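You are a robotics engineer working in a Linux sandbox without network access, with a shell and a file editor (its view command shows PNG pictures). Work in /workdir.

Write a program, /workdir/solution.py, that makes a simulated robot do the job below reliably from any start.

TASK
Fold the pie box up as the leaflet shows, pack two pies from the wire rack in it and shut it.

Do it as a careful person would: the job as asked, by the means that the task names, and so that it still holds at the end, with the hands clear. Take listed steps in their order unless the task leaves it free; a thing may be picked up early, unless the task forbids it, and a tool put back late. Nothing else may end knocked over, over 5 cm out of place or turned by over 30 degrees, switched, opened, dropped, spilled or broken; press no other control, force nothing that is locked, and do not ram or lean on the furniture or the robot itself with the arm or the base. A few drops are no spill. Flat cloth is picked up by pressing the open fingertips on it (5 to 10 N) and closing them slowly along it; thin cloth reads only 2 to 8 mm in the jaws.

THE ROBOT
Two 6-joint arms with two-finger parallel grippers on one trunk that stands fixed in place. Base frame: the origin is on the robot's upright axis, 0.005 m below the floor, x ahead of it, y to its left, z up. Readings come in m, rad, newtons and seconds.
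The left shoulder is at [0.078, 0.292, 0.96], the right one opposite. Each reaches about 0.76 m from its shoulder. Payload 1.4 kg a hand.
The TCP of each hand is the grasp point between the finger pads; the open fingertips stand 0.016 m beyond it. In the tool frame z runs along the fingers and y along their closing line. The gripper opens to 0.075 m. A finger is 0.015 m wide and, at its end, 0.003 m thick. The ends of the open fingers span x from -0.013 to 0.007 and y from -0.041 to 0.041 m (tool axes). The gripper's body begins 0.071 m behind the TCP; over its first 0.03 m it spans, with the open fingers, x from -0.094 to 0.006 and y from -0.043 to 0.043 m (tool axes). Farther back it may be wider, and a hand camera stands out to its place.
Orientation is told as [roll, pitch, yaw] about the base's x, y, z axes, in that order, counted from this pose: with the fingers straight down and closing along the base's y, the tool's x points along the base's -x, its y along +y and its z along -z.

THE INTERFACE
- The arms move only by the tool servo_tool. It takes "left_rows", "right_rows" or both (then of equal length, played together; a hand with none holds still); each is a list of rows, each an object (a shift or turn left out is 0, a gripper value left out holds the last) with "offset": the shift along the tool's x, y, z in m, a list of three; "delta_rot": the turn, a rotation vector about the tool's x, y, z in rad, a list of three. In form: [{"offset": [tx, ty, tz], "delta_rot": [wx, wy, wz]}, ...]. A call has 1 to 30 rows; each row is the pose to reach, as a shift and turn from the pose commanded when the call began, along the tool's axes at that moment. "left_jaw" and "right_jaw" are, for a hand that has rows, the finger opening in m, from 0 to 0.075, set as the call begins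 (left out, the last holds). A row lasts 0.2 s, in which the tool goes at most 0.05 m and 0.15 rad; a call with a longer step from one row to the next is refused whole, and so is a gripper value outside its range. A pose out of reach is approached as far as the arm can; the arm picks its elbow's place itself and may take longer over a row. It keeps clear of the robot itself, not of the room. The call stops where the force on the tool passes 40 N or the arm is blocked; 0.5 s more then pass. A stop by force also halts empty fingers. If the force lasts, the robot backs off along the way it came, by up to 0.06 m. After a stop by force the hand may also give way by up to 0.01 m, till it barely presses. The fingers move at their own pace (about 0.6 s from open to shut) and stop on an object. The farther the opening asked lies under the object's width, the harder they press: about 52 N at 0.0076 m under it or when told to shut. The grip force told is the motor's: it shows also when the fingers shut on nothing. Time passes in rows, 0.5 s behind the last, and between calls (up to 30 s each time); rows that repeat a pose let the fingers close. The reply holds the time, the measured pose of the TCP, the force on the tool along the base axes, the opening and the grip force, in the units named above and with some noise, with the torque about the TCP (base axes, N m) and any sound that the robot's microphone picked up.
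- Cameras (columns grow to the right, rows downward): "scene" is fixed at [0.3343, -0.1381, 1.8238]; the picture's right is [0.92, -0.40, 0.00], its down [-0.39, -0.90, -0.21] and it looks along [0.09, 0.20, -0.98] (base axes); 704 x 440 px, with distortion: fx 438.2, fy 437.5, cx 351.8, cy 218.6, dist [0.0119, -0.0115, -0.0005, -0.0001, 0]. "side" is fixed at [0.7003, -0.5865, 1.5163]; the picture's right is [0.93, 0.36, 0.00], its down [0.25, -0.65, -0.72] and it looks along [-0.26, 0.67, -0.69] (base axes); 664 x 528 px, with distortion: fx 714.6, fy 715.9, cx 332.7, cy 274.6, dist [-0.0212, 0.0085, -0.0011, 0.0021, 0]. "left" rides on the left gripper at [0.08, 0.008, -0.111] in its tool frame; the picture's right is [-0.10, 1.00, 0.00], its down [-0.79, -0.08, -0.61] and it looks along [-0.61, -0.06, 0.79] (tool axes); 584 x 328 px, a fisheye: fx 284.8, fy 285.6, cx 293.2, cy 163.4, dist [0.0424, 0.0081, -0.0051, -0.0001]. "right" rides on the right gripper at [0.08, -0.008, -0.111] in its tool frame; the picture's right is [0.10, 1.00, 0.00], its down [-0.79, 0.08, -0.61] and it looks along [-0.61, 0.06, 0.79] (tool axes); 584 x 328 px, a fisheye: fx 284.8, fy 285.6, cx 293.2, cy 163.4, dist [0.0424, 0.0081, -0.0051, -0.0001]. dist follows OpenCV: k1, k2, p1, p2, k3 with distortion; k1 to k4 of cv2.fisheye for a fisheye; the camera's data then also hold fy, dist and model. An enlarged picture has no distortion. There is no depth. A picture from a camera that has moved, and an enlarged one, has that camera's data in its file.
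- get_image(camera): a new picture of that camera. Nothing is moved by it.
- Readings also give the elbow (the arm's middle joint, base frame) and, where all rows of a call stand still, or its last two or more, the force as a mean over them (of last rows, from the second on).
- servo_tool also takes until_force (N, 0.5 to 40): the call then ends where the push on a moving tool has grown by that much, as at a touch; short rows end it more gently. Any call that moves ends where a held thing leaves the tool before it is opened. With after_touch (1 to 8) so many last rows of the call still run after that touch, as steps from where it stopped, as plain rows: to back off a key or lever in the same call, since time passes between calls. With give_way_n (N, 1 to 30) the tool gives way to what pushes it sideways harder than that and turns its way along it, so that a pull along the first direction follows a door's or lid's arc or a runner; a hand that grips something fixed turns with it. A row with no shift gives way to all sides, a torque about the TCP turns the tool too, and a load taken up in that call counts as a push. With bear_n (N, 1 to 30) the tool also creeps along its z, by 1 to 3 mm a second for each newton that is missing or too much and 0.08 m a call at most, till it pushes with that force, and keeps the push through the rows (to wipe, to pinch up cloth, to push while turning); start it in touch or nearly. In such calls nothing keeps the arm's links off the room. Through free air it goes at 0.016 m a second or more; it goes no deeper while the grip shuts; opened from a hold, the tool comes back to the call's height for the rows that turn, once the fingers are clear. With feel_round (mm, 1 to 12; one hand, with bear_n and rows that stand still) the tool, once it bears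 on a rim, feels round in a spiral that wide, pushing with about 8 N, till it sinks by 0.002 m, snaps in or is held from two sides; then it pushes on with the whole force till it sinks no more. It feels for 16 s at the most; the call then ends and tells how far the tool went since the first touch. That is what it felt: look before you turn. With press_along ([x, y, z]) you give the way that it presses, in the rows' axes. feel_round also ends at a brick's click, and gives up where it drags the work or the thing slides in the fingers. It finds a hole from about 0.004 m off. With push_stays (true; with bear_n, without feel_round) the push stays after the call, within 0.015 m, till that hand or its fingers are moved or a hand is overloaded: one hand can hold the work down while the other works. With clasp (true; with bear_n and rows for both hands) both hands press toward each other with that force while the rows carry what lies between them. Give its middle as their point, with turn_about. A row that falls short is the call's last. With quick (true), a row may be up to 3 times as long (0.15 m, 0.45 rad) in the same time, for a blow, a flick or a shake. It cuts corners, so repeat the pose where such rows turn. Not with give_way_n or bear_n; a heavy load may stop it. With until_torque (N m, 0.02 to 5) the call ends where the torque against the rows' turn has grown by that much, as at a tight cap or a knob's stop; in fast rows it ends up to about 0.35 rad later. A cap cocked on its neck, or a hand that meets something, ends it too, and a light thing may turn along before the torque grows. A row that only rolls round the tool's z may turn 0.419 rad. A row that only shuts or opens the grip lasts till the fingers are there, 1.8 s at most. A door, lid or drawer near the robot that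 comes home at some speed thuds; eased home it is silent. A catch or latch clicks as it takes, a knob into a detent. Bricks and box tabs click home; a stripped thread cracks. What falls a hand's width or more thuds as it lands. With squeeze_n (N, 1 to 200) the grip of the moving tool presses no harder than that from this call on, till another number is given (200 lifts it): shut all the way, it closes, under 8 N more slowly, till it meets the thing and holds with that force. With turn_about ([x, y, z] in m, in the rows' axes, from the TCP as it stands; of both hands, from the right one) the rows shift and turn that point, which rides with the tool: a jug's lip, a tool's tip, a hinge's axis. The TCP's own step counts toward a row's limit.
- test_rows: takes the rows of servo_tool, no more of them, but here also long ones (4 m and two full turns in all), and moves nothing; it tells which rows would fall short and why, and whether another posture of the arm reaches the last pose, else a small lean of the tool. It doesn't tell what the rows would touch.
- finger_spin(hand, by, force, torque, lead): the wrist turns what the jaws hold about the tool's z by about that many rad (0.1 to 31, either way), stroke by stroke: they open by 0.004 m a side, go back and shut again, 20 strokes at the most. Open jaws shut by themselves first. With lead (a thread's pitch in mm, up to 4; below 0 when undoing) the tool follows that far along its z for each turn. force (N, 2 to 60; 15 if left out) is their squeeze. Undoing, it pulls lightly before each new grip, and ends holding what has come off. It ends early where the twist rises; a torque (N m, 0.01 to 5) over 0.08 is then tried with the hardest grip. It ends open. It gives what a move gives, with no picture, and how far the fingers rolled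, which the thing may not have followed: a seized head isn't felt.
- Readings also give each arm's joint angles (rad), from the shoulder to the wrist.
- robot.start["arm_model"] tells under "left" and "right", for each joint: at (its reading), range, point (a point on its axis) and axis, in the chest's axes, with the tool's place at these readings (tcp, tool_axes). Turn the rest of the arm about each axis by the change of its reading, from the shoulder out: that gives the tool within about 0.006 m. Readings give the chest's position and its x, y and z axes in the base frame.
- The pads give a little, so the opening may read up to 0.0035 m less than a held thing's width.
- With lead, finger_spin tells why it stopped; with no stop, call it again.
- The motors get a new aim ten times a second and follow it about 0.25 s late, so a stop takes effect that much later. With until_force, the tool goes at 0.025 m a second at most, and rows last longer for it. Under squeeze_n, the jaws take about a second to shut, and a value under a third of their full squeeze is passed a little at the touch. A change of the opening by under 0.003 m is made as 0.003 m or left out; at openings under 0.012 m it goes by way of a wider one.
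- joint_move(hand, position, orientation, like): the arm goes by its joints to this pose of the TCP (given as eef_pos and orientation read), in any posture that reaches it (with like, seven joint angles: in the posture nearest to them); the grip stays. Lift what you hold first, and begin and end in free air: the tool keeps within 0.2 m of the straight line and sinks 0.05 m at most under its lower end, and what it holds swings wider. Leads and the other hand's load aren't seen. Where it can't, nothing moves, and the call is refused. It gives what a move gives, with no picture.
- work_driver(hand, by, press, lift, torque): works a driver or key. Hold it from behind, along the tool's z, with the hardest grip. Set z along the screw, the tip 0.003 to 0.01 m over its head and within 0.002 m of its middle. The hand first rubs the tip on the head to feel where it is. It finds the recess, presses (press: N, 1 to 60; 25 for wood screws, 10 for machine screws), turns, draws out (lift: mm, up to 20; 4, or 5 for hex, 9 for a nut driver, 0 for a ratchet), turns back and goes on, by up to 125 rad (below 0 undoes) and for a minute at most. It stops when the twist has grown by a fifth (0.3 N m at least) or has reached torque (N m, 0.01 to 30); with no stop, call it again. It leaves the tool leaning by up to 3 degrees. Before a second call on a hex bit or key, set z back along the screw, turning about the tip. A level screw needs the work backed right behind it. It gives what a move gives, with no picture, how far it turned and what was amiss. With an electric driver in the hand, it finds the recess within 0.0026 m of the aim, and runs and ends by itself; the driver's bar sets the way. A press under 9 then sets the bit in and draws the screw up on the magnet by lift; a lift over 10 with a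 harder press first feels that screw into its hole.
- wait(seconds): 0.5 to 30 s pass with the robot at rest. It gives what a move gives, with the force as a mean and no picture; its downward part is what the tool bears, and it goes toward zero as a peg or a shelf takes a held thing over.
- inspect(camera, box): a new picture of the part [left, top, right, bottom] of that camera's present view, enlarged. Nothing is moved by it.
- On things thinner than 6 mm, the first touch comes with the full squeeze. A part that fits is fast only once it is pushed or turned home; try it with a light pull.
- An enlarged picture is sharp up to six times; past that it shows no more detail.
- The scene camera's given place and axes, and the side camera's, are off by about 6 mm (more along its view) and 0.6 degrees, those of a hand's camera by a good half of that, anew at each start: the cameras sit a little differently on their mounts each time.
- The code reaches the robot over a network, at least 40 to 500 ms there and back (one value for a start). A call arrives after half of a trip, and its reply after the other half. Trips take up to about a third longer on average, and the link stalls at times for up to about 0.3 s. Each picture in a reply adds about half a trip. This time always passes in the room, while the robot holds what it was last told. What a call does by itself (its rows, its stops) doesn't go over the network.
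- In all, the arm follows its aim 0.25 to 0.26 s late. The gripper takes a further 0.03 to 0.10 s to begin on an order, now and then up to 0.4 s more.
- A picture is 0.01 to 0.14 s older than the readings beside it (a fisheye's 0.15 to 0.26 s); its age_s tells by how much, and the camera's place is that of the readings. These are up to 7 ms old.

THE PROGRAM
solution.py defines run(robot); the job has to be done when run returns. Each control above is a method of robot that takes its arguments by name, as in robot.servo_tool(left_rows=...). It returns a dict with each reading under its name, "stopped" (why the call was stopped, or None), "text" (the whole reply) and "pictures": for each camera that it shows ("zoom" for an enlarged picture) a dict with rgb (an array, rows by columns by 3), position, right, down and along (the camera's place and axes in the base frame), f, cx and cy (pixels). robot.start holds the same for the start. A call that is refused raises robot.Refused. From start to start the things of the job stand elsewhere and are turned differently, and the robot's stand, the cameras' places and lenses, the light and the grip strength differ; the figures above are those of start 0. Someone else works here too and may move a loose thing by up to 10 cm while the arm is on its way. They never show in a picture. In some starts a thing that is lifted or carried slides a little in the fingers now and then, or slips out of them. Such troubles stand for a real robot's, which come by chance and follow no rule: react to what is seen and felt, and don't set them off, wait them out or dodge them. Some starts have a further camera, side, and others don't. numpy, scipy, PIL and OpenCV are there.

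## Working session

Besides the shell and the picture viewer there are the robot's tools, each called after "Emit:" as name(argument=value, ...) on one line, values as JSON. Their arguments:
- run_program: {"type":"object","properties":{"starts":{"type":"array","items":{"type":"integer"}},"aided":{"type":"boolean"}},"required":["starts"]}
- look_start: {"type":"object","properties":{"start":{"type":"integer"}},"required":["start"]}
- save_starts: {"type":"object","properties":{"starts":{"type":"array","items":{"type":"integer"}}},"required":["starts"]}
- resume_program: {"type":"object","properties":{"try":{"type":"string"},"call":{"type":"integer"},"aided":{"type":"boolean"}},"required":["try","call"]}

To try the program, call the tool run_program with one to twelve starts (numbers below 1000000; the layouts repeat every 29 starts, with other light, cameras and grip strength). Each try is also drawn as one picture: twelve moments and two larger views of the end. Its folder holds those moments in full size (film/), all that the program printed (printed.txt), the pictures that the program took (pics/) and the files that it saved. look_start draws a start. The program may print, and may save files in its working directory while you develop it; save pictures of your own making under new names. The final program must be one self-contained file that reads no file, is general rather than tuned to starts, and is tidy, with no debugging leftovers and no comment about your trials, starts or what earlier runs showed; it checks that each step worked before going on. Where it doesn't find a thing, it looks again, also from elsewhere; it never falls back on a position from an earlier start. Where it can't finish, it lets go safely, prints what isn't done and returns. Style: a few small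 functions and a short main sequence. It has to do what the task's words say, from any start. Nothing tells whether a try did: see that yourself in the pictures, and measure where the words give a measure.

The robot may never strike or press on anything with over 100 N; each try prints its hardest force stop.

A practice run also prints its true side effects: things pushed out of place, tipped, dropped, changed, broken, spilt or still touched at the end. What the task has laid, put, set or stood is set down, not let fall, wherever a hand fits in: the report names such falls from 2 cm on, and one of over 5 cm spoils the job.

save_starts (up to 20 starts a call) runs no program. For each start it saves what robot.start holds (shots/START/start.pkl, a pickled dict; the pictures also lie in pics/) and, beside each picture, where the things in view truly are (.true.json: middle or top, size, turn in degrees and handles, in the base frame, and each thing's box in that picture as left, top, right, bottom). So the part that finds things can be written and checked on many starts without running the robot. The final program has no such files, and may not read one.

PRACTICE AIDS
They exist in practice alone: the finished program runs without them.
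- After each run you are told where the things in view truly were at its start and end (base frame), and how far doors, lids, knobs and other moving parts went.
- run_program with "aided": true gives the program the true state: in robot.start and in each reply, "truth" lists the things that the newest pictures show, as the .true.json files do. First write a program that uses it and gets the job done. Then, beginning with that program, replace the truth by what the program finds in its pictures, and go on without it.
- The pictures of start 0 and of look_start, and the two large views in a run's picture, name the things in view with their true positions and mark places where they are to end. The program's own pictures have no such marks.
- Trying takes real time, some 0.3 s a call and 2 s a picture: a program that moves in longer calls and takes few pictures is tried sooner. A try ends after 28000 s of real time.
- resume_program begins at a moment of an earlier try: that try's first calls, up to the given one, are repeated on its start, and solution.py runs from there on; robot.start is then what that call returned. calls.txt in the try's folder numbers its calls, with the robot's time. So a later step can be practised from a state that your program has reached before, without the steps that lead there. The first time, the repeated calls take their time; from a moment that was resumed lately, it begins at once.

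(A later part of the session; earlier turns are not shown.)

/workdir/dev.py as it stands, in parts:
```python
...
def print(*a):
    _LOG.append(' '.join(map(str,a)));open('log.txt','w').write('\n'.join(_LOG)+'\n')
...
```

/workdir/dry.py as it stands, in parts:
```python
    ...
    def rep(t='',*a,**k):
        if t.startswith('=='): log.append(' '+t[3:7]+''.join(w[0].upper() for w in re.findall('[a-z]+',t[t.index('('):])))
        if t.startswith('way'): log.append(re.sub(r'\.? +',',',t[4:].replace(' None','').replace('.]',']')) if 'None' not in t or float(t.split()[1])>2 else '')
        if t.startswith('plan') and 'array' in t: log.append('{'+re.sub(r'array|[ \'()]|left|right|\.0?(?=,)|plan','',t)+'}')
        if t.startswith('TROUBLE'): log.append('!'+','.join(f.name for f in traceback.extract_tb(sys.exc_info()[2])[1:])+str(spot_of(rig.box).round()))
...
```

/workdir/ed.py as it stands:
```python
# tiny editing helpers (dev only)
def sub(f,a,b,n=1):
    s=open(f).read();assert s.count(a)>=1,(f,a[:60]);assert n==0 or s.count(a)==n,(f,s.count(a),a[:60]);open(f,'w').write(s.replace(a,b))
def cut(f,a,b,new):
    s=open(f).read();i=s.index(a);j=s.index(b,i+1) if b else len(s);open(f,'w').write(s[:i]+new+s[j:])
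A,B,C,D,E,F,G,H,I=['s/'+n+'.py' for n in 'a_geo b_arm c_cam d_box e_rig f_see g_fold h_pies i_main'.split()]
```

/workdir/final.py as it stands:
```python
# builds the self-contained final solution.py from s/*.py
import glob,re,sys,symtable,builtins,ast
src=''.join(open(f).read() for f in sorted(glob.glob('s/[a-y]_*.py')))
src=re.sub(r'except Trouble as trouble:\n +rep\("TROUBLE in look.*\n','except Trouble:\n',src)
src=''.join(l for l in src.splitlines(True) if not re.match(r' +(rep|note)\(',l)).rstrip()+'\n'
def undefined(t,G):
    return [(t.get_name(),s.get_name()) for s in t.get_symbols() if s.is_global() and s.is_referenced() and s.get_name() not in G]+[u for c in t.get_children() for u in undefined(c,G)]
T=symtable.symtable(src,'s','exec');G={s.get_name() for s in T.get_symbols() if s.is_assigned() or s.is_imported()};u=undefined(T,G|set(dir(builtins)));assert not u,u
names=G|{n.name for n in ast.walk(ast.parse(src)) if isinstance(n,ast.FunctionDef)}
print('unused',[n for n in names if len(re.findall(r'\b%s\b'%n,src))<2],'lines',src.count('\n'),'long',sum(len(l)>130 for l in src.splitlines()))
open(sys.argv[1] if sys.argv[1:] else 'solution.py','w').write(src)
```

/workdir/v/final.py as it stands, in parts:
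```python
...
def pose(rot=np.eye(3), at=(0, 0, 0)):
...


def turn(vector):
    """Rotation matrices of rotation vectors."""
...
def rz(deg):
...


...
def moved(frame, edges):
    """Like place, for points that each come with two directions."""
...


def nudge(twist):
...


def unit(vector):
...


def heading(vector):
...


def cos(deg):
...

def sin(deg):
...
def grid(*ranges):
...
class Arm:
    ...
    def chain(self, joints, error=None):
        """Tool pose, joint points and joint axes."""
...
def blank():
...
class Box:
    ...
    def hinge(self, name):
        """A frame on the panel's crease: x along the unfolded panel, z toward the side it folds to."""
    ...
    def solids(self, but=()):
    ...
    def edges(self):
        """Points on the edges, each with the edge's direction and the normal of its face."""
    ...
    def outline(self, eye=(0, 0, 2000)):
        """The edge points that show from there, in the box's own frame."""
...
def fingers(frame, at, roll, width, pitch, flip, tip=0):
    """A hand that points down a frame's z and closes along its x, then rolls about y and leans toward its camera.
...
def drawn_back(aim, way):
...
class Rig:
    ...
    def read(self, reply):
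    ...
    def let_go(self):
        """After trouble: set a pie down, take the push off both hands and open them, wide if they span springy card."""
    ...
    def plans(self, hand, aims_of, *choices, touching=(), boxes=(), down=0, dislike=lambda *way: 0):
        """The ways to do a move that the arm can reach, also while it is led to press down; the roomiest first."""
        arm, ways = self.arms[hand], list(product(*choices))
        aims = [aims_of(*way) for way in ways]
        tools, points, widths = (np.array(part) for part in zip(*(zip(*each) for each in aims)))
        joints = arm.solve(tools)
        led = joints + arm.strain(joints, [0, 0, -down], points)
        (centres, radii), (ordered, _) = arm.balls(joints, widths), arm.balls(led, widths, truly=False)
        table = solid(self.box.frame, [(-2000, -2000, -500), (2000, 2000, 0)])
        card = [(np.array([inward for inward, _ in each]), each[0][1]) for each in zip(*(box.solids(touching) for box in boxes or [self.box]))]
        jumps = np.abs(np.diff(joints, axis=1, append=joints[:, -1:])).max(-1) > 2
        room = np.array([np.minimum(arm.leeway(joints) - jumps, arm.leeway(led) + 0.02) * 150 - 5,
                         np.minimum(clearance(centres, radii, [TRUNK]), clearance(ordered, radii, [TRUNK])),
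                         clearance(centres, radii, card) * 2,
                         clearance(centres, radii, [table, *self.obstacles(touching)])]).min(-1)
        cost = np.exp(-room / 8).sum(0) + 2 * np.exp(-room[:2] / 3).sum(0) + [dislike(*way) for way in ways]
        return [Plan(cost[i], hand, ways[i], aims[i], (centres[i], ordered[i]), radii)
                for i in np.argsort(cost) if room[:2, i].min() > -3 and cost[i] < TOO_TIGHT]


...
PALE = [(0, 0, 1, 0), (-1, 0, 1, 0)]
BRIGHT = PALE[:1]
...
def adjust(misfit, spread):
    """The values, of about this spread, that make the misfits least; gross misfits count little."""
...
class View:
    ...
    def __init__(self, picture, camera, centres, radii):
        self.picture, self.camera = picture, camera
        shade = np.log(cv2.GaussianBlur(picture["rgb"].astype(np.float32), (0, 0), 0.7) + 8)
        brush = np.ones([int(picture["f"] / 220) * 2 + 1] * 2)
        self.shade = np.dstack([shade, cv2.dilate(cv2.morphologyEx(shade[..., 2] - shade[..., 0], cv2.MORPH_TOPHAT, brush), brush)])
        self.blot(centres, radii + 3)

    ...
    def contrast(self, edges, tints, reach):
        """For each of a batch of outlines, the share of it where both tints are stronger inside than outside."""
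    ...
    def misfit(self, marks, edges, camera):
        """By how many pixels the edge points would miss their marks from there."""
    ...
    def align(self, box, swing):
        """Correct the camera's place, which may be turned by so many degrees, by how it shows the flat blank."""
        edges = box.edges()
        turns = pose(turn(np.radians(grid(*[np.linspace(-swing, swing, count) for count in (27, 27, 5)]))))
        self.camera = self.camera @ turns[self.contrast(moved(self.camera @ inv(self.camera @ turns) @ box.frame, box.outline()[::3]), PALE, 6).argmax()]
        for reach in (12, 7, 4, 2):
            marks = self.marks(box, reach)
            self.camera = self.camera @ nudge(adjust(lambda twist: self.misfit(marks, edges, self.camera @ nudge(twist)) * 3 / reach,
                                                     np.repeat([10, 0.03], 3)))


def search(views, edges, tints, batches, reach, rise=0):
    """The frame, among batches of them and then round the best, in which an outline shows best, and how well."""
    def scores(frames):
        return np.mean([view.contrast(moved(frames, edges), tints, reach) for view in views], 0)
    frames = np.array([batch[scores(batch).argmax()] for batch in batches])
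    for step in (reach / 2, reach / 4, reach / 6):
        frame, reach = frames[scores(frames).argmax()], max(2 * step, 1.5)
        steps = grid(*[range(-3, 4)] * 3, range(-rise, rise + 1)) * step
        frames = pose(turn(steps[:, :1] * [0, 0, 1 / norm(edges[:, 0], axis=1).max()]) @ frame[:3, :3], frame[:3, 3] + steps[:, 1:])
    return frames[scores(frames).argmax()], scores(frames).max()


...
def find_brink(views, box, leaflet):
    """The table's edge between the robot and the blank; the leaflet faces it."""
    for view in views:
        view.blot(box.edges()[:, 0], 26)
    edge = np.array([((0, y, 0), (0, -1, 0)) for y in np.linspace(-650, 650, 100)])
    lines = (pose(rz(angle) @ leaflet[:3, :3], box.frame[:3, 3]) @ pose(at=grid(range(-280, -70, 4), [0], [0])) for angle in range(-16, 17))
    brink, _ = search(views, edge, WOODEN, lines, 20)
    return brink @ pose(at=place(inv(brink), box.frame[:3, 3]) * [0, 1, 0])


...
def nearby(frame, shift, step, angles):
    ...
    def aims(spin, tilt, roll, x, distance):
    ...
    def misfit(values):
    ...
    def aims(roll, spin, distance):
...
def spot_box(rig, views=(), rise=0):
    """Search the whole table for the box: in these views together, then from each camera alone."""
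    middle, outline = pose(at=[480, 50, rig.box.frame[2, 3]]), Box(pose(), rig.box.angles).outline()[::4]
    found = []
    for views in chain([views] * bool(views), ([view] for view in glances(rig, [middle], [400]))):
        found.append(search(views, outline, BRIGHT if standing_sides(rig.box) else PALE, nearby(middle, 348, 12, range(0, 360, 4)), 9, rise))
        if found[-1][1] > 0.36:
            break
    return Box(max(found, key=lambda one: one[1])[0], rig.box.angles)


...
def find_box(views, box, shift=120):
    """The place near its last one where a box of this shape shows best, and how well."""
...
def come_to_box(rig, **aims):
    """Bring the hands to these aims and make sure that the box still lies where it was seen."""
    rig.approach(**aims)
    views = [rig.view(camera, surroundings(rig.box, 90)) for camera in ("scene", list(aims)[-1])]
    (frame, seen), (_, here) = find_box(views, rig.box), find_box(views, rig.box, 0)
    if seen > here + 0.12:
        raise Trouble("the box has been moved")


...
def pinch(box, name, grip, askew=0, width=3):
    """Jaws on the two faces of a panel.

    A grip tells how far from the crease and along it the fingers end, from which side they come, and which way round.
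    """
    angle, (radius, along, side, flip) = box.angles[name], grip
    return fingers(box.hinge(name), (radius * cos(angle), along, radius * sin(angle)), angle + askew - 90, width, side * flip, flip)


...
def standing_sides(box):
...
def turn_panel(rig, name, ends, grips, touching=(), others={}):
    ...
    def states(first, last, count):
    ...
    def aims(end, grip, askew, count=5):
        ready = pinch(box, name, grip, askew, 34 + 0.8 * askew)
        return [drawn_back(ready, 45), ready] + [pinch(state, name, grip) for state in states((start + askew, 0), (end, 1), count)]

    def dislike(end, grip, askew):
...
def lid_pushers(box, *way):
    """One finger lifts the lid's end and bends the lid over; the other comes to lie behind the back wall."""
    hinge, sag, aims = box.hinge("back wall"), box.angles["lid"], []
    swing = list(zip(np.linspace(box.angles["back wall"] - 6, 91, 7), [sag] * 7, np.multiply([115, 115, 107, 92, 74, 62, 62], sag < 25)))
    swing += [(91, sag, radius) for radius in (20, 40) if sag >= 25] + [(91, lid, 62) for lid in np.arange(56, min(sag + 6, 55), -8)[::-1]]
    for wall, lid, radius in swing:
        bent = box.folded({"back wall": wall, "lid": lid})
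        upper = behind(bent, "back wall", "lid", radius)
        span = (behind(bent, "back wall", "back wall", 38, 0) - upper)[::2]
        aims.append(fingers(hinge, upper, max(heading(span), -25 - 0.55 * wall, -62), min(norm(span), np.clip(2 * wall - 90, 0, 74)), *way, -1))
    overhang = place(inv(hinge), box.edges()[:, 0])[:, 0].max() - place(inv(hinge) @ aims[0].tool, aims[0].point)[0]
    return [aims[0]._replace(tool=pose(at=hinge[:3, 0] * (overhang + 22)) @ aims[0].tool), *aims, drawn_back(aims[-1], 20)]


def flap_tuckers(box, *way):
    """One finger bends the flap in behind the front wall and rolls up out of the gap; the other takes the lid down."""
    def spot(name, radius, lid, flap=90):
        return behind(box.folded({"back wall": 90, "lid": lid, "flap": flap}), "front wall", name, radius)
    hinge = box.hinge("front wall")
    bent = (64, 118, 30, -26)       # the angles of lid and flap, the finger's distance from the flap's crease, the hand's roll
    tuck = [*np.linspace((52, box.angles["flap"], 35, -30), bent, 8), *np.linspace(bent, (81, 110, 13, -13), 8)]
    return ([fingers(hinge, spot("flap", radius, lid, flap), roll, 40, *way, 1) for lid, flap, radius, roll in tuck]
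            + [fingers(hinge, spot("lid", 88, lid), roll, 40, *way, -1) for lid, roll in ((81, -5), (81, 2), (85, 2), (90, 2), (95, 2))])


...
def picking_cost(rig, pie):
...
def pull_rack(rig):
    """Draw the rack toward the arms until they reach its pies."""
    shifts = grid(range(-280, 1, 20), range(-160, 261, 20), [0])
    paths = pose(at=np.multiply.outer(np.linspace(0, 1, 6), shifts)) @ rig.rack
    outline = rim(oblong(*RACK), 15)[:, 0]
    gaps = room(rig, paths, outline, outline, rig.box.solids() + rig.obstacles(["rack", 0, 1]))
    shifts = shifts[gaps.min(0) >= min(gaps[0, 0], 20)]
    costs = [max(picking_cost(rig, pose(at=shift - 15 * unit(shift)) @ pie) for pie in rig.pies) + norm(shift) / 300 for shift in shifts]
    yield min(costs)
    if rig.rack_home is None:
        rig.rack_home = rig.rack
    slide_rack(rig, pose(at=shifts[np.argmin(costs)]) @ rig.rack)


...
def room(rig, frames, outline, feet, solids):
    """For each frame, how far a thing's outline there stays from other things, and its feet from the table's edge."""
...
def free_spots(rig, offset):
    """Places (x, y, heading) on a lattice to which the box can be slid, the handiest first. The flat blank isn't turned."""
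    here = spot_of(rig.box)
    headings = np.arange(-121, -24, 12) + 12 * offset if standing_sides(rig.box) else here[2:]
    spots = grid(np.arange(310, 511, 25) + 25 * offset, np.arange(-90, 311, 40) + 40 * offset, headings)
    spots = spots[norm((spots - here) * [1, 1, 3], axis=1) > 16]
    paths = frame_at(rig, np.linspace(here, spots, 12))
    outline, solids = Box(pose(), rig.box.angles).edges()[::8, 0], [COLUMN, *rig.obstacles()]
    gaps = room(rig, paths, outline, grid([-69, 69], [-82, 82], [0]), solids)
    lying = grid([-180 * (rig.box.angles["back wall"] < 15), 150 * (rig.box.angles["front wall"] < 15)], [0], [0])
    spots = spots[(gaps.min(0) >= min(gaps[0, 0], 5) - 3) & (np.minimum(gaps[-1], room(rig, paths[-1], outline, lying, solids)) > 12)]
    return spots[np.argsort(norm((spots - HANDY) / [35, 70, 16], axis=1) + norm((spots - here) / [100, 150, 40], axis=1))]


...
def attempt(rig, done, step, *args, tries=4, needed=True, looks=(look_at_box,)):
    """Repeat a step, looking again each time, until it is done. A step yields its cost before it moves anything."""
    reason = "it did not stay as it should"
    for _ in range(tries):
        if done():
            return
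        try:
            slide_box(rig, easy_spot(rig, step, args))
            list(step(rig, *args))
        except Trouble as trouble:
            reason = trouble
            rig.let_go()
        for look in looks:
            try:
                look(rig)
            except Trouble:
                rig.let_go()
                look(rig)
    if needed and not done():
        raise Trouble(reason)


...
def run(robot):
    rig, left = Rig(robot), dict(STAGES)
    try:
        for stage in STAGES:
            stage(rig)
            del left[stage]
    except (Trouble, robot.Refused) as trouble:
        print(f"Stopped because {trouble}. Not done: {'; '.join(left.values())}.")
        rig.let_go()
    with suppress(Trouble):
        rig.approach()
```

```bash
cd /workdir && cp -r s old/s_086pre && cat > e1.py <<'EOF'
from ed import *
s=open(A).read()
open(A,'w').write('''"""Fold the pie box as the leaflet shows, pack two pies from the rack in it and shut it.

The soft arms are first measured against the flat blank. Each step is then planned on a model of the box,
carried out, and checked in new pictures before the next begins. Lengths are in millimetres, forces in
newtons, angles of things in degrees and angles of joints in radians.
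"""
'''+s)
sub(E,'''        card = [(np.array([inward for inward, _ in each]), each[0][1]) for each in zip(*(box.solids(touching) for box in boxes or [self.box]))]
''','''        card = [(np.array([inward for inward, _ in each]), each[0][1])
                for each in zip(*(box.solids(touching) for box in boxes or [self.box]))]
''')
sub(F,'''        self.shade = np.dstack([shade, cv2.dilate(cv2.morphologyEx(shade[..., 2] - shade[..., 0], cv2.MORPH_TOPHAT, brush), brush)])
''','''        lines = cv2.morphologyEx(shade[..., 2] - shade[..., 0], cv2.MORPH_TOPHAT, brush)
        self.shade = np.dstack([shade, cv2.dilate(lines, brush)])
''')
sub(F,'''        self.camera = self.camera @ turns[self.contrast(moved(self.camera @ inv(self.camera @ turns) @ box.frame, box.outline()[::3]), PALE, 6).argmax()]
        for reach in (12, 7, 4, 2):
            marks = self.marks(box, reach)
            self.camera = self.camera @ nudge(adjust(lambda twist: self.misfit(marks, edges, self.camera @ nudge(twist)) * 3 / reach,
                                                     np.repeat([10, 0.03], 3)))
''','''        outlines = moved(self.camera @ inv(self.camera @ turns) @ box.frame, box.outline()[::3])
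        self.camera = self.camera @ turns[self.contrast(outlines, PALE, 6).argmax()]
        for reach in (12, 7, 4, 2):
            marks = self.marks(box, reach)
            error = adjust(lambda twist: self.misfit(marks, edges, self.camera @ nudge(twist)) * 3 / reach,
                           np.repeat([10, 0.03], 3))
            self.camera = self.camera @ nudge(error)
''')
sub(F,'''        frames = pose(turn(steps[:, :1] * [0, 0, 1 / norm(edges[:, 0], axis=1).max()]) @ frame[:3, :3], frame[:3, 3] + steps[:, 1:])
''','''        spins = turn(steps[:, :1] * [0, 0, 1 / norm(edges[:, 0], axis=1).max()])
        frames = pose(spins @ frame[:3, :3], frame[:3, 3] + steps[:, 1:])
''')
sub(F,'''    lines = (pose(rz(angle) @ leaflet[:3, :3], box.frame[:3, 3]) @ pose(at=grid(range(-280, -70, 4), [0], [0])) for angle in range(-16, 17))
''','''    shifts = pose(at=grid(range(-280, -70, 4), [0], [0]))
    lines = (pose(rz(angle) @ leaflet[:3, :3], box.frame[:3, 3]) @ shifts for angle in range(-16, 17))
''')
sub(F,'''    found = []
    for views in chain(''','''    tints, found = BRIGHT if standing_sides(rig.box) else PALE, []
    for views in chain(''')
sub(F,'''search(views, outline, BRIGHT if standing_sides(rig.box) else PALE, nearby(''','''search(views, outline, tints, nearby(''')
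sub(G,'''    return fingers(box.hinge(name), (radius * cos(angle), along, radius * sin(angle)), angle + askew - 90, width, side * flip, flip)
''','''    spot = radius * cos(angle), along, radius * sin(angle)
    return fingers(box.hinge(name), spot, angle + askew - 90, width, side * flip, flip)
''')
sub(G,'''        return [drawn_back(ready, 45), ready] + [pinch(state, name, grip) for state in states((start + askew, 0), (end, 1), count)]
''','''        turning = [pinch(state, name, grip) for state in states((start + askew, 0), (end, 1), count)]
        return [drawn_back(ready, 45), ready, *turning]
''')
sub(G,'''    swing = list(zip(np.linspace(box.angles["back wall"] - 6, 91, 7), [sag] * 7, np.multiply([115, 115, 107, 92, 74, 62, 62], sag < 25)))
    swing += [(91, sag, radius) for radius in (20, 40) if sag >= 25] + [(91, lid, 62) for lid in np.arange(56, min(sag + 6, 55), -8)[::-1]]
''','''    radii = [115, 115, 107, 92, 74, 62, 62] if sag < 25 else [0] * 7 + [20, 40]
    walls = [*np.linspace(box.angles["back wall"] - 6, 91, 7), 91, 91]
    swing = [(wall, sag, radius) for wall, radius in zip(walls, radii)]
    swing += [(91, lid, 62) for lid in np.arange(56, min(sag + 6, 55), -8)[::-1]]
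''')
sub(G,'''        aims.append(fingers(hinge, upper, max(heading(span), -25 - 0.55 * wall, -62), min(norm(span), np.clip(2 * wall - 90, 0, 74)), *way, -1))
''','''        roll, width = max(heading(span), -25 - 0.55 * wall, -62), min(norm(span), np.clip(2 * wall - 90, 0, 74))
        aims.append(fingers(hinge, upper, roll, width, *way, -1))
''')
sub(G,'''    return ([fingers(hinge, spot("flap", radius, lid, flap), roll, 40, *way, 1) for lid, flap, radius, roll in tuck]
            + [fingers(hinge, spot("lid", 88, lid), roll, 40, *way, -1) for lid, roll in ((81, -5), (81, 2), (85, 2), (90, 2), (95, 2))])
''','''    press = (81, -5), (81, 2), (85, 2), (90, 2), (95, 2)
    return ([fingers(hinge, spot("flap", radius, lid, flap), roll, 40, *way, 1) for lid, flap, radius, roll in tuck]
            + [fingers(hinge, spot("lid", 88, lid), roll, 40, *way, -1) for lid, roll in press])
''')
sub(H,'''    costs = [max(picking_cost(rig, pose(at=shift - 15 * unit(shift)) @ pie) for pie in rig.pies) + norm(shift) / 300 for shift in shifts]
''','''    costs = [max(picking_cost(rig, pose(at=shift - 15 * unit(shift)) @ pie) for pie in rig.pies) + norm(shift) / 300
             for shift in shifts]
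''')
sub(I,'''    spots = spots[(gaps.min(0) >= min(gaps[0, 0], 5) - 3) & (np.minimum(gaps[-1], room(rig, paths[-1], outline, lying, solids)) > 12)]
''','''    passable = gaps.min(0) >= min(gaps[0, 0], 5) - 3
    spots = spots[passable & (np.minimum(gaps[-1], room(rig, paths[-1], outline, lying, solids)) > 12)]
''')
EOF
python3 e1.py && python3 final.py v/final.py && cat > unused.py <<'EOF'
import ast,sys
t=ast.parse(open('v/final.py').read())
for f in ast.walk(t):
    if isinstance(f,ast.FunctionDef):
        st={n.id for n in ast.walk(f) if isinstance(n,ast.Name) and isinstance(n.ctx,ast.Store)}
        ld={n.id for n in ast.walk(f) if isinstance(n,ast.Name) and isinstance(n.ctx,ast.Load)}
        ar={a.arg for a in f.args.args}
        u=(st|ar)-ld-{'_'}
        if u: print(f.name,u)
EOF
python3 unused.py; cat dry.py | head -40; cat trk.py | head -30; sed -n 1,200p dev.py
```

```text
unused ['run'] lines 1775 long 0
come_to_box {'frame'}
length {'self'}
dislike {'flip'}
# dry run with an ideal robot: checks planning and placement over layouts
import S
from S import *
from multiprocessing import Pool
import warnings,traceback;warnings.simplefilter('ignore')
def one(s):
    log=[];t0=time.time();rig=dryrig(s)
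    def play(tracks,loads={},**o):
        for h,t in tracks.items():
            a=rig.arms[h];a.goal=a.joints=a.order=t[-1];a.jaw=o.get(h+'_jaw',a.jaw/1000)*1000
            if o.get('squeeze_n',200)<20: a.jaw=44
    rig.take=lambda h:0;rig.has_pie=lambda h:1;rig.clicks=2;rig.play=play;rig.wait=lambda s:0
    for a in rig.arms.values(): a.error[9:12]=np.random.default_rng(s).normal(0,.04,3)
    def rep(t='',*a,**k):
        if t.startswith('=='): log.append(' '+t[3:7]+''.join(w[0].upper() for w in re.findall('[a-z]+',t[t.index('('):])))
        if t.startswith('way'): log.append(re.sub(r'\.? +',',',t[4:].replace(' None','').replace('.]',']')) if 'None' not in t or float(t.split()[1])>2 else '')
        if t.startswith('plan') and 'array' in t: log.append('{'+re.sub(r'array|[ \'()]|left|right|\.0?(?=,)|plan','',t)+'}')
        if t.startswith('TROUBLE'): log.append('!'+','.join(f.name for f in traceback.extract_tb(sys.exc_info()[2])[1:])+str(spot_of(rig.box).round()))
    S.rep=rep;S.look_at_box=S.look_at_pies=S.look_at_rack=lambda r:0;S.attempt.__kwdefaults__['looks']=();S.come_to_box=lambda r,**a:r.approach(**a);rig.view=lambda *a:0
    S.find_pie=lambda v,P:(min(rig.pies,key=lambda p:norm(p[:3,3]-P.mean(0))),1)
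    def pr(r):
        P,R=list(r.pies),r.rack;yield from PR(r);r.pies=[p if r.box.holds(p) else r.rack@inv(R)@p for p in P]
    def cr(r,n):
        yield from CR(r,n)
        r.box=r.box.folded({n:{0:13,13:38,38:70,70:87.5}[r.box.angles[n]]})
    try: [st(rig) for st in list(STAGES)[1:]]
    except Trouble as e: log.append(' FAIL:%s'%str(e).replace(' ','_'))
    return f"{s} t{time.time()-t0:.0f} br{heading(rig.brink[:,0]):.0f}:"+re.sub(r' [a-zA-Z_]+(?= |$)','',''.join(log))
PR=pull_rack
for r in Pool(2).imap(one,eval(sys.argv[1])): print(r,flush=True)
from S import *
from multiprocessing import Pool
def test(a):
    r,*idx=a.split('#');idx=eval(idx[0]) if idx else None
    last=None;O=[]
    for i,s in enumerate(shots(r)):
        T,A=s['true'];g=Box(**s['guess']);prev=last or g;last=Box(T,A)
        if idx is not None and i not in idx or s['tilt']>5: continue
        t=time.time();V=shot_views(s)
        locked=all(g.angles[k]==90 for k in FRONT+SIDES)
        if locked: prev=prev.folded(dict.fromkeys(FRONT+SIDES+EARS[:2],90))
        if g.angles['lid']==89: g=g.folded({'flap':62});prev=prev.folded({"back wall": sprung(91), "lid": sprung(80)})
        L=LID if locked else tuple(PANELS)[1:];f=sight(V,g,L);old=Box(g.frame,prev.angles)
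        if norm((old.edges() - g.edges())[:, 0], axis=1).mean() > 8:
            f2=sight(V,old,L);f=f2 if f2.votes>f.votes+10 else f
        v,c,b=f
        e=norm(diff(T,b.frame)[:2]);bad=' '.join('%s%.0f>%.0f'%(SH[k],A[k],b.angles[k]) for k in A if abs(A[k]-b.angles[k])>(4 if k in SIDES+WINGS else 9))
        if bad or e>4 or c<.35 or len(idx or [0,0])==1: O.append('%s#%d %.2f e%.0f %s t%.0f'%(r,i,c,e,bad,time.time()-t))
    return O
if __name__=='__main__':
    for O in Pool(2).imap(test,sys.argv[1:]): print('; '.join(O),flush=True)
import pickle,time,re,traceback,base64,zlib
np.set_printoptions(precision=1,suppress=True,linewidth=200)
_LOG=[];_print=print
def print(*a):
    _LOG.append(' '.join(map(str,a)));open('log.txt','w').write('\n'.join(_LOG)+'\n')
SH={'left side':'LS','right side':'RS','left front ear':'LF','right front ear':'RF','left back ear':'LB','right back ear':'RB','front wall':'FW','wall top':'WT','inner wall':'IW','back wall':'BW','lid':'LID','flap':'FL','left wing':'LW','right wing':'RW'}
TN={'flap':' lid flap','left wing':' left lid wing','right wing':' right lid wing','base':''}
CEN={'base':(0,0),'back wall':(-94.7,0),'front wall':(94.8,0),'lid':(-184.2,0),'left side':(0,-107.2),'right side':(0,107.2)}
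class D: ang={};told={};B=None;G=None;ims=[];rig=None;pies=[];tilt=0;calls=0;shots=[];ck={};plan='';T={};troubles=0;rack=None;snaps=[]
def upd(r):
    T={t['name']:t for t in r.get('truth',[])};nm=lambda k:'pie box'+TN.get(k,' '+k)
    D.pies=[t for t in r.get('truth',[]) if t['name']=='pie'] or D.pies;D.rack=T.get('wire rack',D.rack)
    D.ang.update({k:T[nm(k)]['now'] for k in SH if nm(k) in T})
    D.T={**D.T,**T} if 'time' not in r else T;T=D.T
    if 'pie box' in T:
        b=T['pie box'];D.tilt=b['tilt'];m=Box(pose(),D.ang);n=[k for k in CEN if nm(k) in T]
        a=np.array([complex(*place(m.panel(k),[*CEN[k],0])[:2]) for k in n]);c=np.array([complex(*T[nm(k)]['centre'][:2]) for k in n])*1000
        y0=heading(D.B[:3,0]) if D.B is not None else 0;q=np.exp(1j*np.radians((b['yaw']-y0)%180-90+y0))
        q=np.sum((c-c.mean())*np.conj(a-a.mean()))+q*2000*(D.B is not None);q/=abs(q)+1e-9;o=c.mean()-q*a.mean()
        D.B=pose(rz(np.degrees(np.angle(q))),[o.real,o.imag,(b['centre'][2]+sum(b['foot_top_z']))/3*1000])
class Proxy:
    def __init__(s,robot,start): s.r=robot;s.start=start;s.Refused=robot.Refused
    def __getattr__(s,n):
        def f(**k):
            r=getattr(s.r,n)(**k);D.calls+=1;upd(r)
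            ex=[l for l in r['text'].split('\n') if re.search('click|sound|heard|thud|stopped|reach',l)]
            if ex: print('NOTE c%d'%D.calls,[e[:170] for e in ex])
            return r
        return f
def note(*a): pass
SNAP=[0,0,{}];f0=lambda v:' '.join('%d'%round(x) for x in v)
def rep(label='',*hs,plain=False,**k):
    o=label;rig=D.rig
    if o.startswith('plan'): D.plan=re.sub(r'np\.\w+|[\'()]','',o);return
    if o.startswith('=='): rig.wait(.5);o+=' ck%d'%D.calls;checkpoint(rig)
    if o=='look':
        b=k['box'];o+=' %.2f'%k['seen']
        if D.G is not None:
            d=inv(D.G@D.B)@b.frame;o+=' err(%s)'%' '.join([f0([*d[:2,3],heading(d[:3,0])])]+['%s%.0f>%.0f'%(SH[n],v,b.angles[n]) for n,v in D.ang.items() if abs(v-b.angles[n])>4])
        else: o+=' '+' '.join('%s%.0f'%(SH[n],b.angles[n]) for n in SH if abs(b.angles[n]-rig.seen.angles[n])>3)
    if o.startswith('check'):
        a,b,c=map(float,o.split()[1:]);o=D.plan+(' '+o)*(b-a>.04 or a<.35);D.plan=''
    if not plain:
        o+=' c%d'%D.calls
        if D.G is not None:
            d=inv(rig.box.frame)@D.G@D.B;ch={k:v for k,v in D.ang.items() if abs(v-D.told.get(k,0))>1.9};D.told.update(ch)
            o+=' [%s] %.0f/%.0f |'%(f0(d[:3,3]),heading(d[:3,0]),D.tilt)+' '.join('%s%.0f'%(SH[k],v) for k,v in ch.items())
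        for h in hs: a=rig.arms[h];R=rig.box.frame[:3,:3].T;o+=' |e[%s] w%.0f P[%s]'%(f0(R@(place(a.now(),[0,0,16])-place(a.true(a.goal),[0,0,16]))),a.jaw,f0(R@np.linalg.lstsq(a.strain(a.joints,np.eye(3)[:,None],np.array([0,0,14.])).T,a.load+a.goal-a.joints,rcond=None)[0]))
    print(o)
    if k.get('trouble'):
        snap(label[:30]);D.troubles+=1
        if D.troubles>5: raise RuntimeError('enough')
    if k.get('snap') and SNAP[0]:
        SNAP[1]+=1
        if SNAP[1]%SNAP[0]==0: snap(label,**SNAP[2])
def snap(label='',cam='side',p=(-20,0,40),half=150):
    rig=copy(D.rig);rig.mounts={**rig.mounts,'side':pose()};cam=cam if cam in rig.robot.start['pictures'] else 'scene';im=rig.view(cam,None if cam in HANDS else place(rig.box.frame,p)+grid([-half,half],[0],[0]).tolist()+0 if 0 else place(rig.box.frame,p)+half*np.r_[np.eye(3),-np.eye(3)]).picture['rgb']
    im=cv2.resize(im[...,::-1],None,fx=400/im.shape[1],fy=400/im.shape[1],interpolation=cv2.INTER_AREA);im=cv2.copyMakeBorder(im,0,400,0,0,0)[:316].copy()
    cv2.putText(im,label+' c%d'%D.calls,(3,13),0,0.4,(0,255,255),1);D.ims.append(im)
    L=D.ims+[0*im]*(-len(D.ims)%4 if len(D.ims)>4 else 0);cv2.imwrite('snaps.jpg',np.vstack([np.hstack(L[i:i+4]) for i in range(0,len(L),4)]))
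def pack(v): return {**v.picture,'rgb':cv2.imencode('.jpg',v.picture['rgb'],[1,97,7,0x111111])[1]},v.camera
def checkpoint(rig):
    st={k:v for k,v in rig.robot.start.items() if k not in('pictures','truth')}
    st['pictures']={c:{**p,'rgb':p['rgb'].shape} for c,p in rig.robot.start['pictures'].items()}
    D.ck[round(rig.reply['time'],1)]=pickle.dumps(dict(start=st,arms={h:vars(a) for h,a in rig.arms.items()},box=vars(rig.box),seen=vars(rig.seen),D={k:getattr(D,k) for k in('ang','B','G','calls')},
        rig={k:v for k,v in vars(rig).items() if k not in('robot','arms','box','reply','seen')}))
_views,_look=box_views,look_at_box
def box_views(rig):
    V=_views(rig)
    if D.G is not None:
        T=D.G@D.B;T[2,3]=rig.box.frame[2,3]
        D.shots.append(dict(views=[pack(v) for v in V],balls=[a.balls(a.joints,a.jaw) for a in rig.arms.values()],guess=vars(rig.box).copy(),true=(T,dict(D.ang)),tilt=D.tilt,call=D.calls))
    return V
def setup(robot):
    t=robot.start.get('time',0)
    if t==0:
        upd(robot.start);rig=D.rig=Rig(Proxy(robot,robot.start))
        if int(robot.start['left_eef_pos'][1]*1e4)%2: rig.mounts.pop('side',None);print('no side')
        survey(rig)
        if D.B is not None: D.G=rig.box.frame@inv(D.B)
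        return rig
    CK=pickle.loads(zlib.decompress(base64.b64decode(STATES)));q=np.array(robot.start['left_joint angles'])[JOINTS]
    c=min((pickle.loads(c) for tt,c in CK if abs(tt-t)<3 or len(CK)==1),key=lambda c:norm(c['arms']['left']['joints']-q))
    for p in c['start']['pictures'].values(): p['rgb']=np.zeros(p['rgb'],np.uint8)
    rig=D.rig=Rig(Proxy(robot,c['start']));vars(rig).update({k:v for k,v in c['rig'].items() if k in vars(rig)});vars(rig.box).update(c['box']);rig.seen=Box(c['seen']['frame'],c['seen']['angles'])
    for h,a in rig.arms.items(): vars(a).update(c['arms'][h])
    for k,v in c['D'].items(): setattr(D,k,v)
    rig.read(robot.start);rep('resume');return rig
def run(robot):
    try: main(robot)
    except Exception as e: print('EXC',repr(e),[(f.name,f.lineno) for f in traceback.extract_tb(e.__traceback__)])
    pickle.dump(D.ck,open('ck.pkl','wb'));pickle.dump(D.shots,open('shots.pkl','wb'))
    with suppress(Exception): print('END',[(f0(place(inv(D.B),np.array(p['centre'])*1000)),p['tilt']) for p in D.pies],' '.join('%s%.0f'%(SH[k],v) for k,v in D.ang.items()));D.rig.approach();snap('end',half=130)
```

```bash
cd /workdir && grep -n -A3 'def length' s/d_box.py && grep -n '\.length(' s/*.py | cut -c1-170 && cat > e2.py <<'EOF'
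from ed import *
sub(F,'''    (frame, seen), (_, here) = find_box(views, rig.box), find_box(views, rig.box, 0)
    rep("check %.2f %.2f %.0f" % (here, seen, norm((frame - rig.box.frame)[:3, 3])), plain=True)
''','''    (_, seen), (_, here) = find_box(views, rig.box), find_box(views, rig.box, 0)
    rep("check %.2f %.2f 0" % (here, seen), plain=True)
''')
sub(I,'''            reason = trouble
            rig.let_go()
''','''            print(f"Broke off a step ({step.__name__.replace('_', ' ')}): {trouble}.")
            reason = trouble
            rig.let_go()
''')
sub(I,'''            del left[stage]
''','''            print(f"Done: {left.pop(stage)}.")
''')
sub(I,'''        print(f"Stopped because {trouble}. Not done''','''        print(f"Gave up: {trouble}. Not done''')
EOF
python3 e2.py; (timeout 280 python3 dry.py "[4,11]" > dry.out 2>&1; cat dry.out); timeout 250 python3 trk.py '085:160#[20,25,30]' '085:145#[5,22]'
```

```text
97:    def length(self, name):
98-        panel = PANELS[name]
99-        return (np.subtract(panel.outline, panel.hinge) @ [cos(panel.outward), sin(panel.outward)]).max()
100-
s/g_fold.py:92:    hinge, length, angle = rig.box.hinge(name), rig.box.length(name), rig.box.angles[name]
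4 t70 br-2: creaLS0.1,[385,190,-85] creaRS-1.4,[385,190,-85] creaRS-1.2,[385,190,-85] creaRS-1.2,[385,190,-85] creaRS-1.2,[385,190,-85] creaRS-1.4,[385,190,-85] foldLFE-0.3,[385,190,-85] foldRFE2.0,[360,190,-85] foldRFE0.4,[360,190,-85] foldLBE-0.8,[360,190,-85] foldRBE-0.5,[360,190,-85] tip_FW-1.4,[360,190,-85] pres-1.5,[360,190,-85] creaLW1.2,[385,190,-85] creaLW1.2,[410,150,-85] creaRW-1.4,[410,150,-85] creaRW-1.2,[410,150,-85] tip_BW-0.9,[410,150,-85] foldRW1.6,[385,110,-73] foldRW-0.0,[385,110,-73] foldRW0.4,[435,70,-61] fold1.5,[385,150,-85] pack-0.7,[385,150,-85] pack-1.0,[385,150,-85] shut-0.2,[385,150,-85]
11 t55 br-2: foldRFE1.7,[385,110,-85] foldRFE0.2,[385,110,-85] foldLBE-1.0,[385,110,-85] foldRBE-0.6,[385,110,-85] tip_FW-1.3,[385,110,-85] pres-1.5,[385,110,-85] creaLW-0.2,[385,110,-85] creaLW1.1,[410,150,-85] creaRW-1.4,[410,150,-85] creaRW-1.2,[410,150,-85] tip_BW-0.5,[410,150,-85] foldRW1.4,[385,110,-73] foldRW0.8,[385,70,-61] fold1.5,[385,150,-85] pack0.2,[385,150,-85] pack-1.1,[385,150,-85] shut-0.2,[385,150,-85]
```

```bash
cd /workdir && cat > e3.py <<'EOF'
from ed import *
sub(D,'''    def length(self, name):
''','''    @staticmethod
    def length(name):
''')
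EOF
python3 e3.py && python3 final.py && python3 -c "import solution" && grep -n 'rep(\|note(\|truth\|open(' solution.py; cp -r s old/s_086; free -m; ps aux --sort=-%mem | head -5
```

```text
unused ['run'] lines 1777 long 0
               total        used        free      shared  buff/cache   available
Mem:            3984         359        3230          13         650        3625
Swap:              0           0           0
USER       PID %CPU %MEM    VSZ   RSS TTY      STAT START   TIME COMMAND
root         1  0.5  0.3  67380 15168 ?        S<Ll Jan03   8:23 /process_api --firecracker-init --addr 0.0.0.0:2024 --max-ws-buffer-size 32768 --block-local-connections --log-vsock-port 5002 --control-vsock-port 5001 --listen-vsock-port 2024 --tcp-readiness-only --auth-required
agent    20445  0.0  0.1   7112  4208 ?        R    00:24   0:00 ps aux --sort=-%mem
agent      450  0.0  0.0   6092  3508 ?        Ss   Jan03   0:02 bash /dev/fd/3
```

Emit:
run_program(starts=[178,185,187,189,192,193,195,196,201,202,176,198], aided=false)

```text
start 178: the program ran to its end; ended at 2587 s after 1125 calls; force stops 0; side effects: none; picture: runs/086_start178/film.png
truly, at the start (base frame, m): pie box middle [0.486, 0.115, 0.725], turned -17.0 degrees; pie middle [0.455, -0.137, 0.751], turned -20.0 degrees; pie box inside top [0.486, 0.117, 0.727], turned -17.0 degrees; pie middle [0.374, -0.101, 0.751], turned -27.0 degrees; pie box left back ear middle [0.412, 0.237, 0.725], turned to 0.0 degrees (shut 90.0, open 0.0); pie box left side middle [0.384, 0.148, 0.725], turned to 0.0 degrees (shut 90.0, open 0.0); pie box back wall middle [0.514, 0.206, 0.725], turned to -0.0 degrees (shut 90.0, open 0.0); pie box left lid wing middle [0.45, 0.323, 0.725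], turned to 0.0 degrees (shut 90.0, open 0.0); pie box left front ear middle [0.355, 0.057, 0.725], turned to -0.0 degrees (shut 90.0, open 0.0); pie box lid middle [0.541, 0.291, 0.725], turned to -0.0 degrees (shut 90.0, open 0.0); pie box front wall middle [0.457, 0.025, 0.725], turned to -0.0 degrees (shut 90.0, open 0.0); pie box wall top middle [0.449, -0.003, 0.725], turned to -0.0 degrees (shut 90.0, open 0.0); pie box inner wall middle [0.44, -0.03, 0.725], turned to -0.0 degrees (shut 90.0, open 0.0); pie box right back ear middle [0.616, 0.173, 0.725], turned to 0.0 degrees (shut 90.0, open 0.0); pie box right side middle [0.588, 0.083, 0.725], turned to -0.0 degrees (shut 90.0, open 0.0); napkin middle [0.461, -0.434, 0.745], its own corners [[0.409, -0.457, 0.726], [0.475, -0.524, 0.73], [0.521, -0.487, 0.728], [0.459, -0.306, 0.726]], 28% lying open
truly, at the end (base frame, m): pie box middle [0.442, 0.064, 0.725], turned 25.0 degrees; pie middle [0.47, 0.08, 0.74], turned 25.0 degrees; pie box inside top [0.441, 0.066, 0.727], turned 25.0 degrees; pie middle [0.41, 0.054, 0.74], turned -155.0 degrees; napkin middle [0.461, -0.434, 0.745], its own corners [[0.409, -0.457, 0.726], [0.475, -0.524, 0.73], [0.521, -0.487, 0.728], [0.459, -0.306, 0.726]], 28% lying open; wire rack middle [0.414, -0.119, 0.731], turned -114.0 degrees
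truly, parts that move: pie box left back ear turns from 90 (shut) to 0 (open) degrees: 0 at the start, -27.9 to 159.4 on the way, 89.5 at the end; pie box left side turns from 90 (shut) to 0 (open) degrees: 0 at the start, 0 to 146.6 on the way, 89.7 at the end; pie box back wall turns from 90 (shut) to 0 (open) degrees: -0 at the start, -1 to 90.5 on the way, 87.7 at the end; pie box left lid wing turns from 90 (shut) to 0 (open) degrees: 0 at the start, 0 to 153 on the way, 90.6 at the end; pie box left front ear turns from 90 (shut) to 0 (open) degrees: -0 at the start, -27.9 to 159.4 on the way, 89.6 at the end; pie box lid turns from 90 (shut) to 0 (open) degrees: -0 at the start, -3.5 to 95 on the way, 95 at the end; pie box front wall turns from 90 (shut) to 0 (open) degrees: -0 at the start, -0.6 to 90.6 on the way, 89.4 at the end; pie box wall top turns from 90 (shut) to 0 (open) degrees: -0 at the start, -0.2 to 98.2 on the way, 90.6 at the end
Done: finding the things.
Done: folding up the sides.
Done: folding in the ears.
Done: closing the front wall.
Done: folding the back wall, wings and flap.
Done: packing the pies.
Done: shutting the lid.
Done: putting the rack back if it was pulled.

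start 185: the program ran to its end; ended at 2736 s after 1079 calls; force stops 0; side effects: none; picture: runs/086_start185/film.png
truly, at the start (base frame, m): pie box middle [0.45, 0.189, 0.725], turned -6.0 degrees; pie middle [0.4, -0.173, 0.752], turned 171.0 degrees; pie box inside top [0.45, 0.191, 0.727], turned -6.0 degrees; pie middle [0.486, -0.192, 0.753], turned 165.0 degrees; pie box left side middle [0.343, 0.2, 0.725], turned to 0.0 degrees (shut 90.0, open 0.0); pie box left front ear middle [0.334, 0.105, 0.725], turned to -0.0 degrees (shut 90.0, open 0.0); napkin middle [0.459, -0.418, 0.745], its own corners [[0.406, -0.44, 0.726], [0.471, -0.508, 0.73], [0.518, -0.472, 0.728], [0.459, -0.29, 0.726]], 28% lying open; pie box front wall middle [0.44, 0.095, 0.725], turned to -0.0 degrees (shut 90.0, open 0.0); pie box left back ear middle [0.352, 0.294, 0.725], turned to 0.0 degrees (shut 90.0, open 0.0); pie box wall top middle [0.437, 0.066, 0.725], turned to -0.0 degrees (shut 90.0, open 0.0); pie box inner wall middle [0.434, 0.038, 0.725], turned to -0.0 degrees (shut 90.0, open 0.0); pie box back wall middle [0.459, 0.284, 0.725], turned to -0.0 degrees (shut 90.0, open 0.0); pie box right side middle [0.556, 0.179, 0.725], turned to -0.0 degrees (shut 90.0, open 0.0); pie box right front ear middle [0.547, 0.084, 0.725], turned to -0.0 degrees (shut 90.0, open 0.0); pie box left lid wing middle [0.372, 0.385, 0.725], turned to 0.0 degrees (shut 90.0, open 0.0); pie box lid middle [0.468, 0.373, 0.725], turned to 0.0 degrees (shut 90.0, open 0.0)
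truly, at the end (base frame, m): pie box middle [0.384, -0.014, 0.725], turned 15.0 degrees; pie middle [0.415, 0.0, 0.74], turned -165.0 degrees; pie box inside top [0.383, -0.013, 0.727], turned 15.0 degrees; pie middle [0.349, -0.021, 0.74], turned -166.0 degrees; napkin middle [0.459, -0.418, 0.745], its own corners [[0.406, -0.44, 0.726], [0.471, -0.508, 0.73], [0.518, -0.472, 0.728], [0.459, -0.29, 0.726]], 28% lying open; wire rack middle [0.445, -0.183, 0.732], turned 78.0 degrees; pie box left front ear middle [0.35, -0.091, 0.751], turned to 89.6 degrees (shut 90.0, open 0.0)
truly, parts that move: pie box left side turns from 90 (shut) to 0 (open) degrees: 0 at the start, 0 to 147.1 on the way, 89.7 at the end; pie box left front ear turns from 90 (shut) to 0 (open) degrees: -0 at the start, -29.3 to 159.6 on the way, 89.6 at the end; pie box front wall turns from 90 (shut) to 0 (open) degrees: -0 at the start, -1.9 to 90.6 on the way, 89.4 at the end; pie box left back ear turns from 90 (shut) to 0 (open) degrees: 0 at the start, -29.3 to 159.8 on the way, 89.5 at the end; pie box wall top turns from 90 (shut) to 0 (open) degrees: -0 at the start, -0.2 to 98.4 on the way, 88 at the end; pie box inner wall turns from 90 (shut) to 0 (open) degrees: -0 at the start, -0 to 111.4 on the way, 91.2 at the end; pie box back wall turns from 90 (shut) to 0 (open) degrees: -0 at the start, -4.5 to 90.5 on the way, 87.7 at the end; pie box right side turns from 90 (shut) to 0 (open) degrees: -0 at the start, -0 to 148.4 on the way, 89.7 at the end
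Done: finding the things.
Done: folding up the sides.
Done: folding in the ears.
Done: closing the front wall.
Done: folding the back wall, wings and flap.
Done: packing the pies.
Done: shutting the lid.
Done: putting the rack back if it was pulled.

start 187: the program ran to its end; ended at 2558 s after 1086 calls; force stops 0; side effects: none; picture: runs/086_start187/film.png
truly, at the start (base frame, m): pie box middle [0.443, 0.043, 0.722], turned 8.0 degrees; pie middle [0.692, -0.088, 0.748], turned 53.0 degrees; pie box inside top [0.443, 0.045, 0.723], turned 8.0 degrees; pie middle [0.634, -0.154, 0.748], turned 46.0 degrees; pie box left front ear middle [0.349, -0.065, 0.722], turned to -0.0 degrees (shut 90.0, open 0.0); pie box left back ear middle [0.324, 0.123, 0.722], turned to 0.0 degrees (shut 90.0, open 0.0); pie box left lid wing middle [0.323, 0.216, 0.722], turned to 0.0 degrees (shut 90.0, open 0.0); pie box left side middle [0.337, 0.029, 0.722], turned to 0.0 degrees (shut 90.0, open 0.0); pie box back wall middle [0.43, 0.137, 0.722], turned to -0.0 degrees (shut 90.0, open 0.0); pie box inner wall middle [0.463, -0.107, 0.722], turned to -0.0 degrees (shut 90.0, open 0.0); pie box wall top middle [0.459, -0.079, 0.722], turned to -0.0 degrees (shut 90.0, open 0.0); pie box front wall middle [0.455, -0.05, 0.722], turned to -0.0 degrees (shut 90.0, open 0.0); pie box lid middle [0.418, 0.226, 0.722], turned to -0.0 degrees (shut 90.0, open 0.0); pie box lid flap middle [0.407, 0.31, 0.722], turned to 0.0 degrees (shut 90.0, open 0.0); pie box right back ear middle [0.536, 0.151, 0.722], turned to 0.0 degrees (shut 90.0, open 0.0); pie box right lid wing middle [0.513, 0.242, 0.722], turned to 0.0 degrees (shut 90.0, open 0.0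)
truly, at the end (base frame, m): pie box middle [0.4, 0.027, 0.722], turned 17.0 degrees; pie middle [0.429, 0.041, 0.737], turned 17.0 degrees; pie box inside top [0.399, 0.029, 0.723], turned 17.0 degrees; pie middle [0.365, 0.021, 0.737], turned -163.0 degrees; teal t-shirt middle [0.06, 0.566, 0.744], its own corners (two of the hem, then the upper outer ends) [[0.004, 0.494, 0.722], [0.096, 0.493, 0.735], [0.159, 0.533, 0.731], [-0.031, 0.622, 0.721]], the middle of its top edge [0.164, 0.608, 0.734], 24% lying open
truly, parts that move: pie box left front ear turns from 90 (shut) to 0 (open) degrees: -0 at the start, -27.2 to 159.4 on the way, 89.6 at the end; pie box left back ear turns from 90 (shut) to 0 (open) degrees: 0 at the start, -27.1 to 160 on the way, 89.6 at the end; pie box left lid wing turns from 90 (shut) to 0 (open) degrees: 0 at the start, 0 to 153.6 on the way, 90.9 at the end; pie box left side turns from 90 (shut) to 0 (open) degrees: 0 at the start, 0 to 145.9 on the way, 89.8 at the end; pie box back wall turns from 90 (shut) to 0 (open) degrees: -0 at the start, -4.1 to 90.5 on the way, 87.7 at the end; pie box inner wall turns from 90 (shut) to 0 (open) degrees: -0 at the start, -0 to 109.6 on the way, 87.7 at the end; pie box wall top turns from 90 (shut) to 0 (open) degrees: -0 at the start, -0.1 to 98.4 on the way, 91.5 at the end; pie box front wall turns from 90 (shut) to 0 (open) degrees: -0 at the start, -1 to 90.6 on the way, 89.4 at the end
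Done: finding the things.
Done: folding up the sides.
Done: folding in the ears.
Done: closing the front wall.
Done: folding the back wall, wings and flap.
Done: packing the pies.
Done: shutting the lid.
Done: putting the rack back if it was pulled.

start 189: the program ran to its end; ended at 2697 s after 1154 calls; force stops 0; side effects: none; picture: runs/086_start189/film.png
truly, at the start (base frame, m): pie box middle [0.454, 0.128, 0.741], turned -32.0 degrees; pie middle [0.48, -0.116, 0.767], turned -14.0 degrees; pie box inside top [0.455, 0.13, 0.743], turned -32.0 degrees; pie middle [0.566, -0.133, 0.767], turned -7.0 degrees; napkin middle [0.445, -0.4, 0.761], its own corners [[0.389, -0.417, 0.742], [0.447, -0.491, 0.746], [0.497, -0.461, 0.744], [0.458, -0.273, 0.742]], 28% lying open; wooden saucer middle [0.516, -0.727, 0.75], turned -99.0 degrees; pie box left lid wing middle [0.47, 0.338, 0.741], turned to 0.0 degrees (shut 90.0, open 0.0); pie box left back ear middle [0.412, 0.265, 0.741], turned to 0.0 degrees (shut 90.0, open 0.0); green teacup middle [0.499, -0.83, 0.771], turned -99.0 degrees; pie box left side middle [0.363, 0.185, 0.741], turned to 0.0 degrees (shut 90.0, open 0.0); pie box lid middle [0.551, 0.285, 0.741], turned to -0.0 degrees (shut 90.0, open 0.0)
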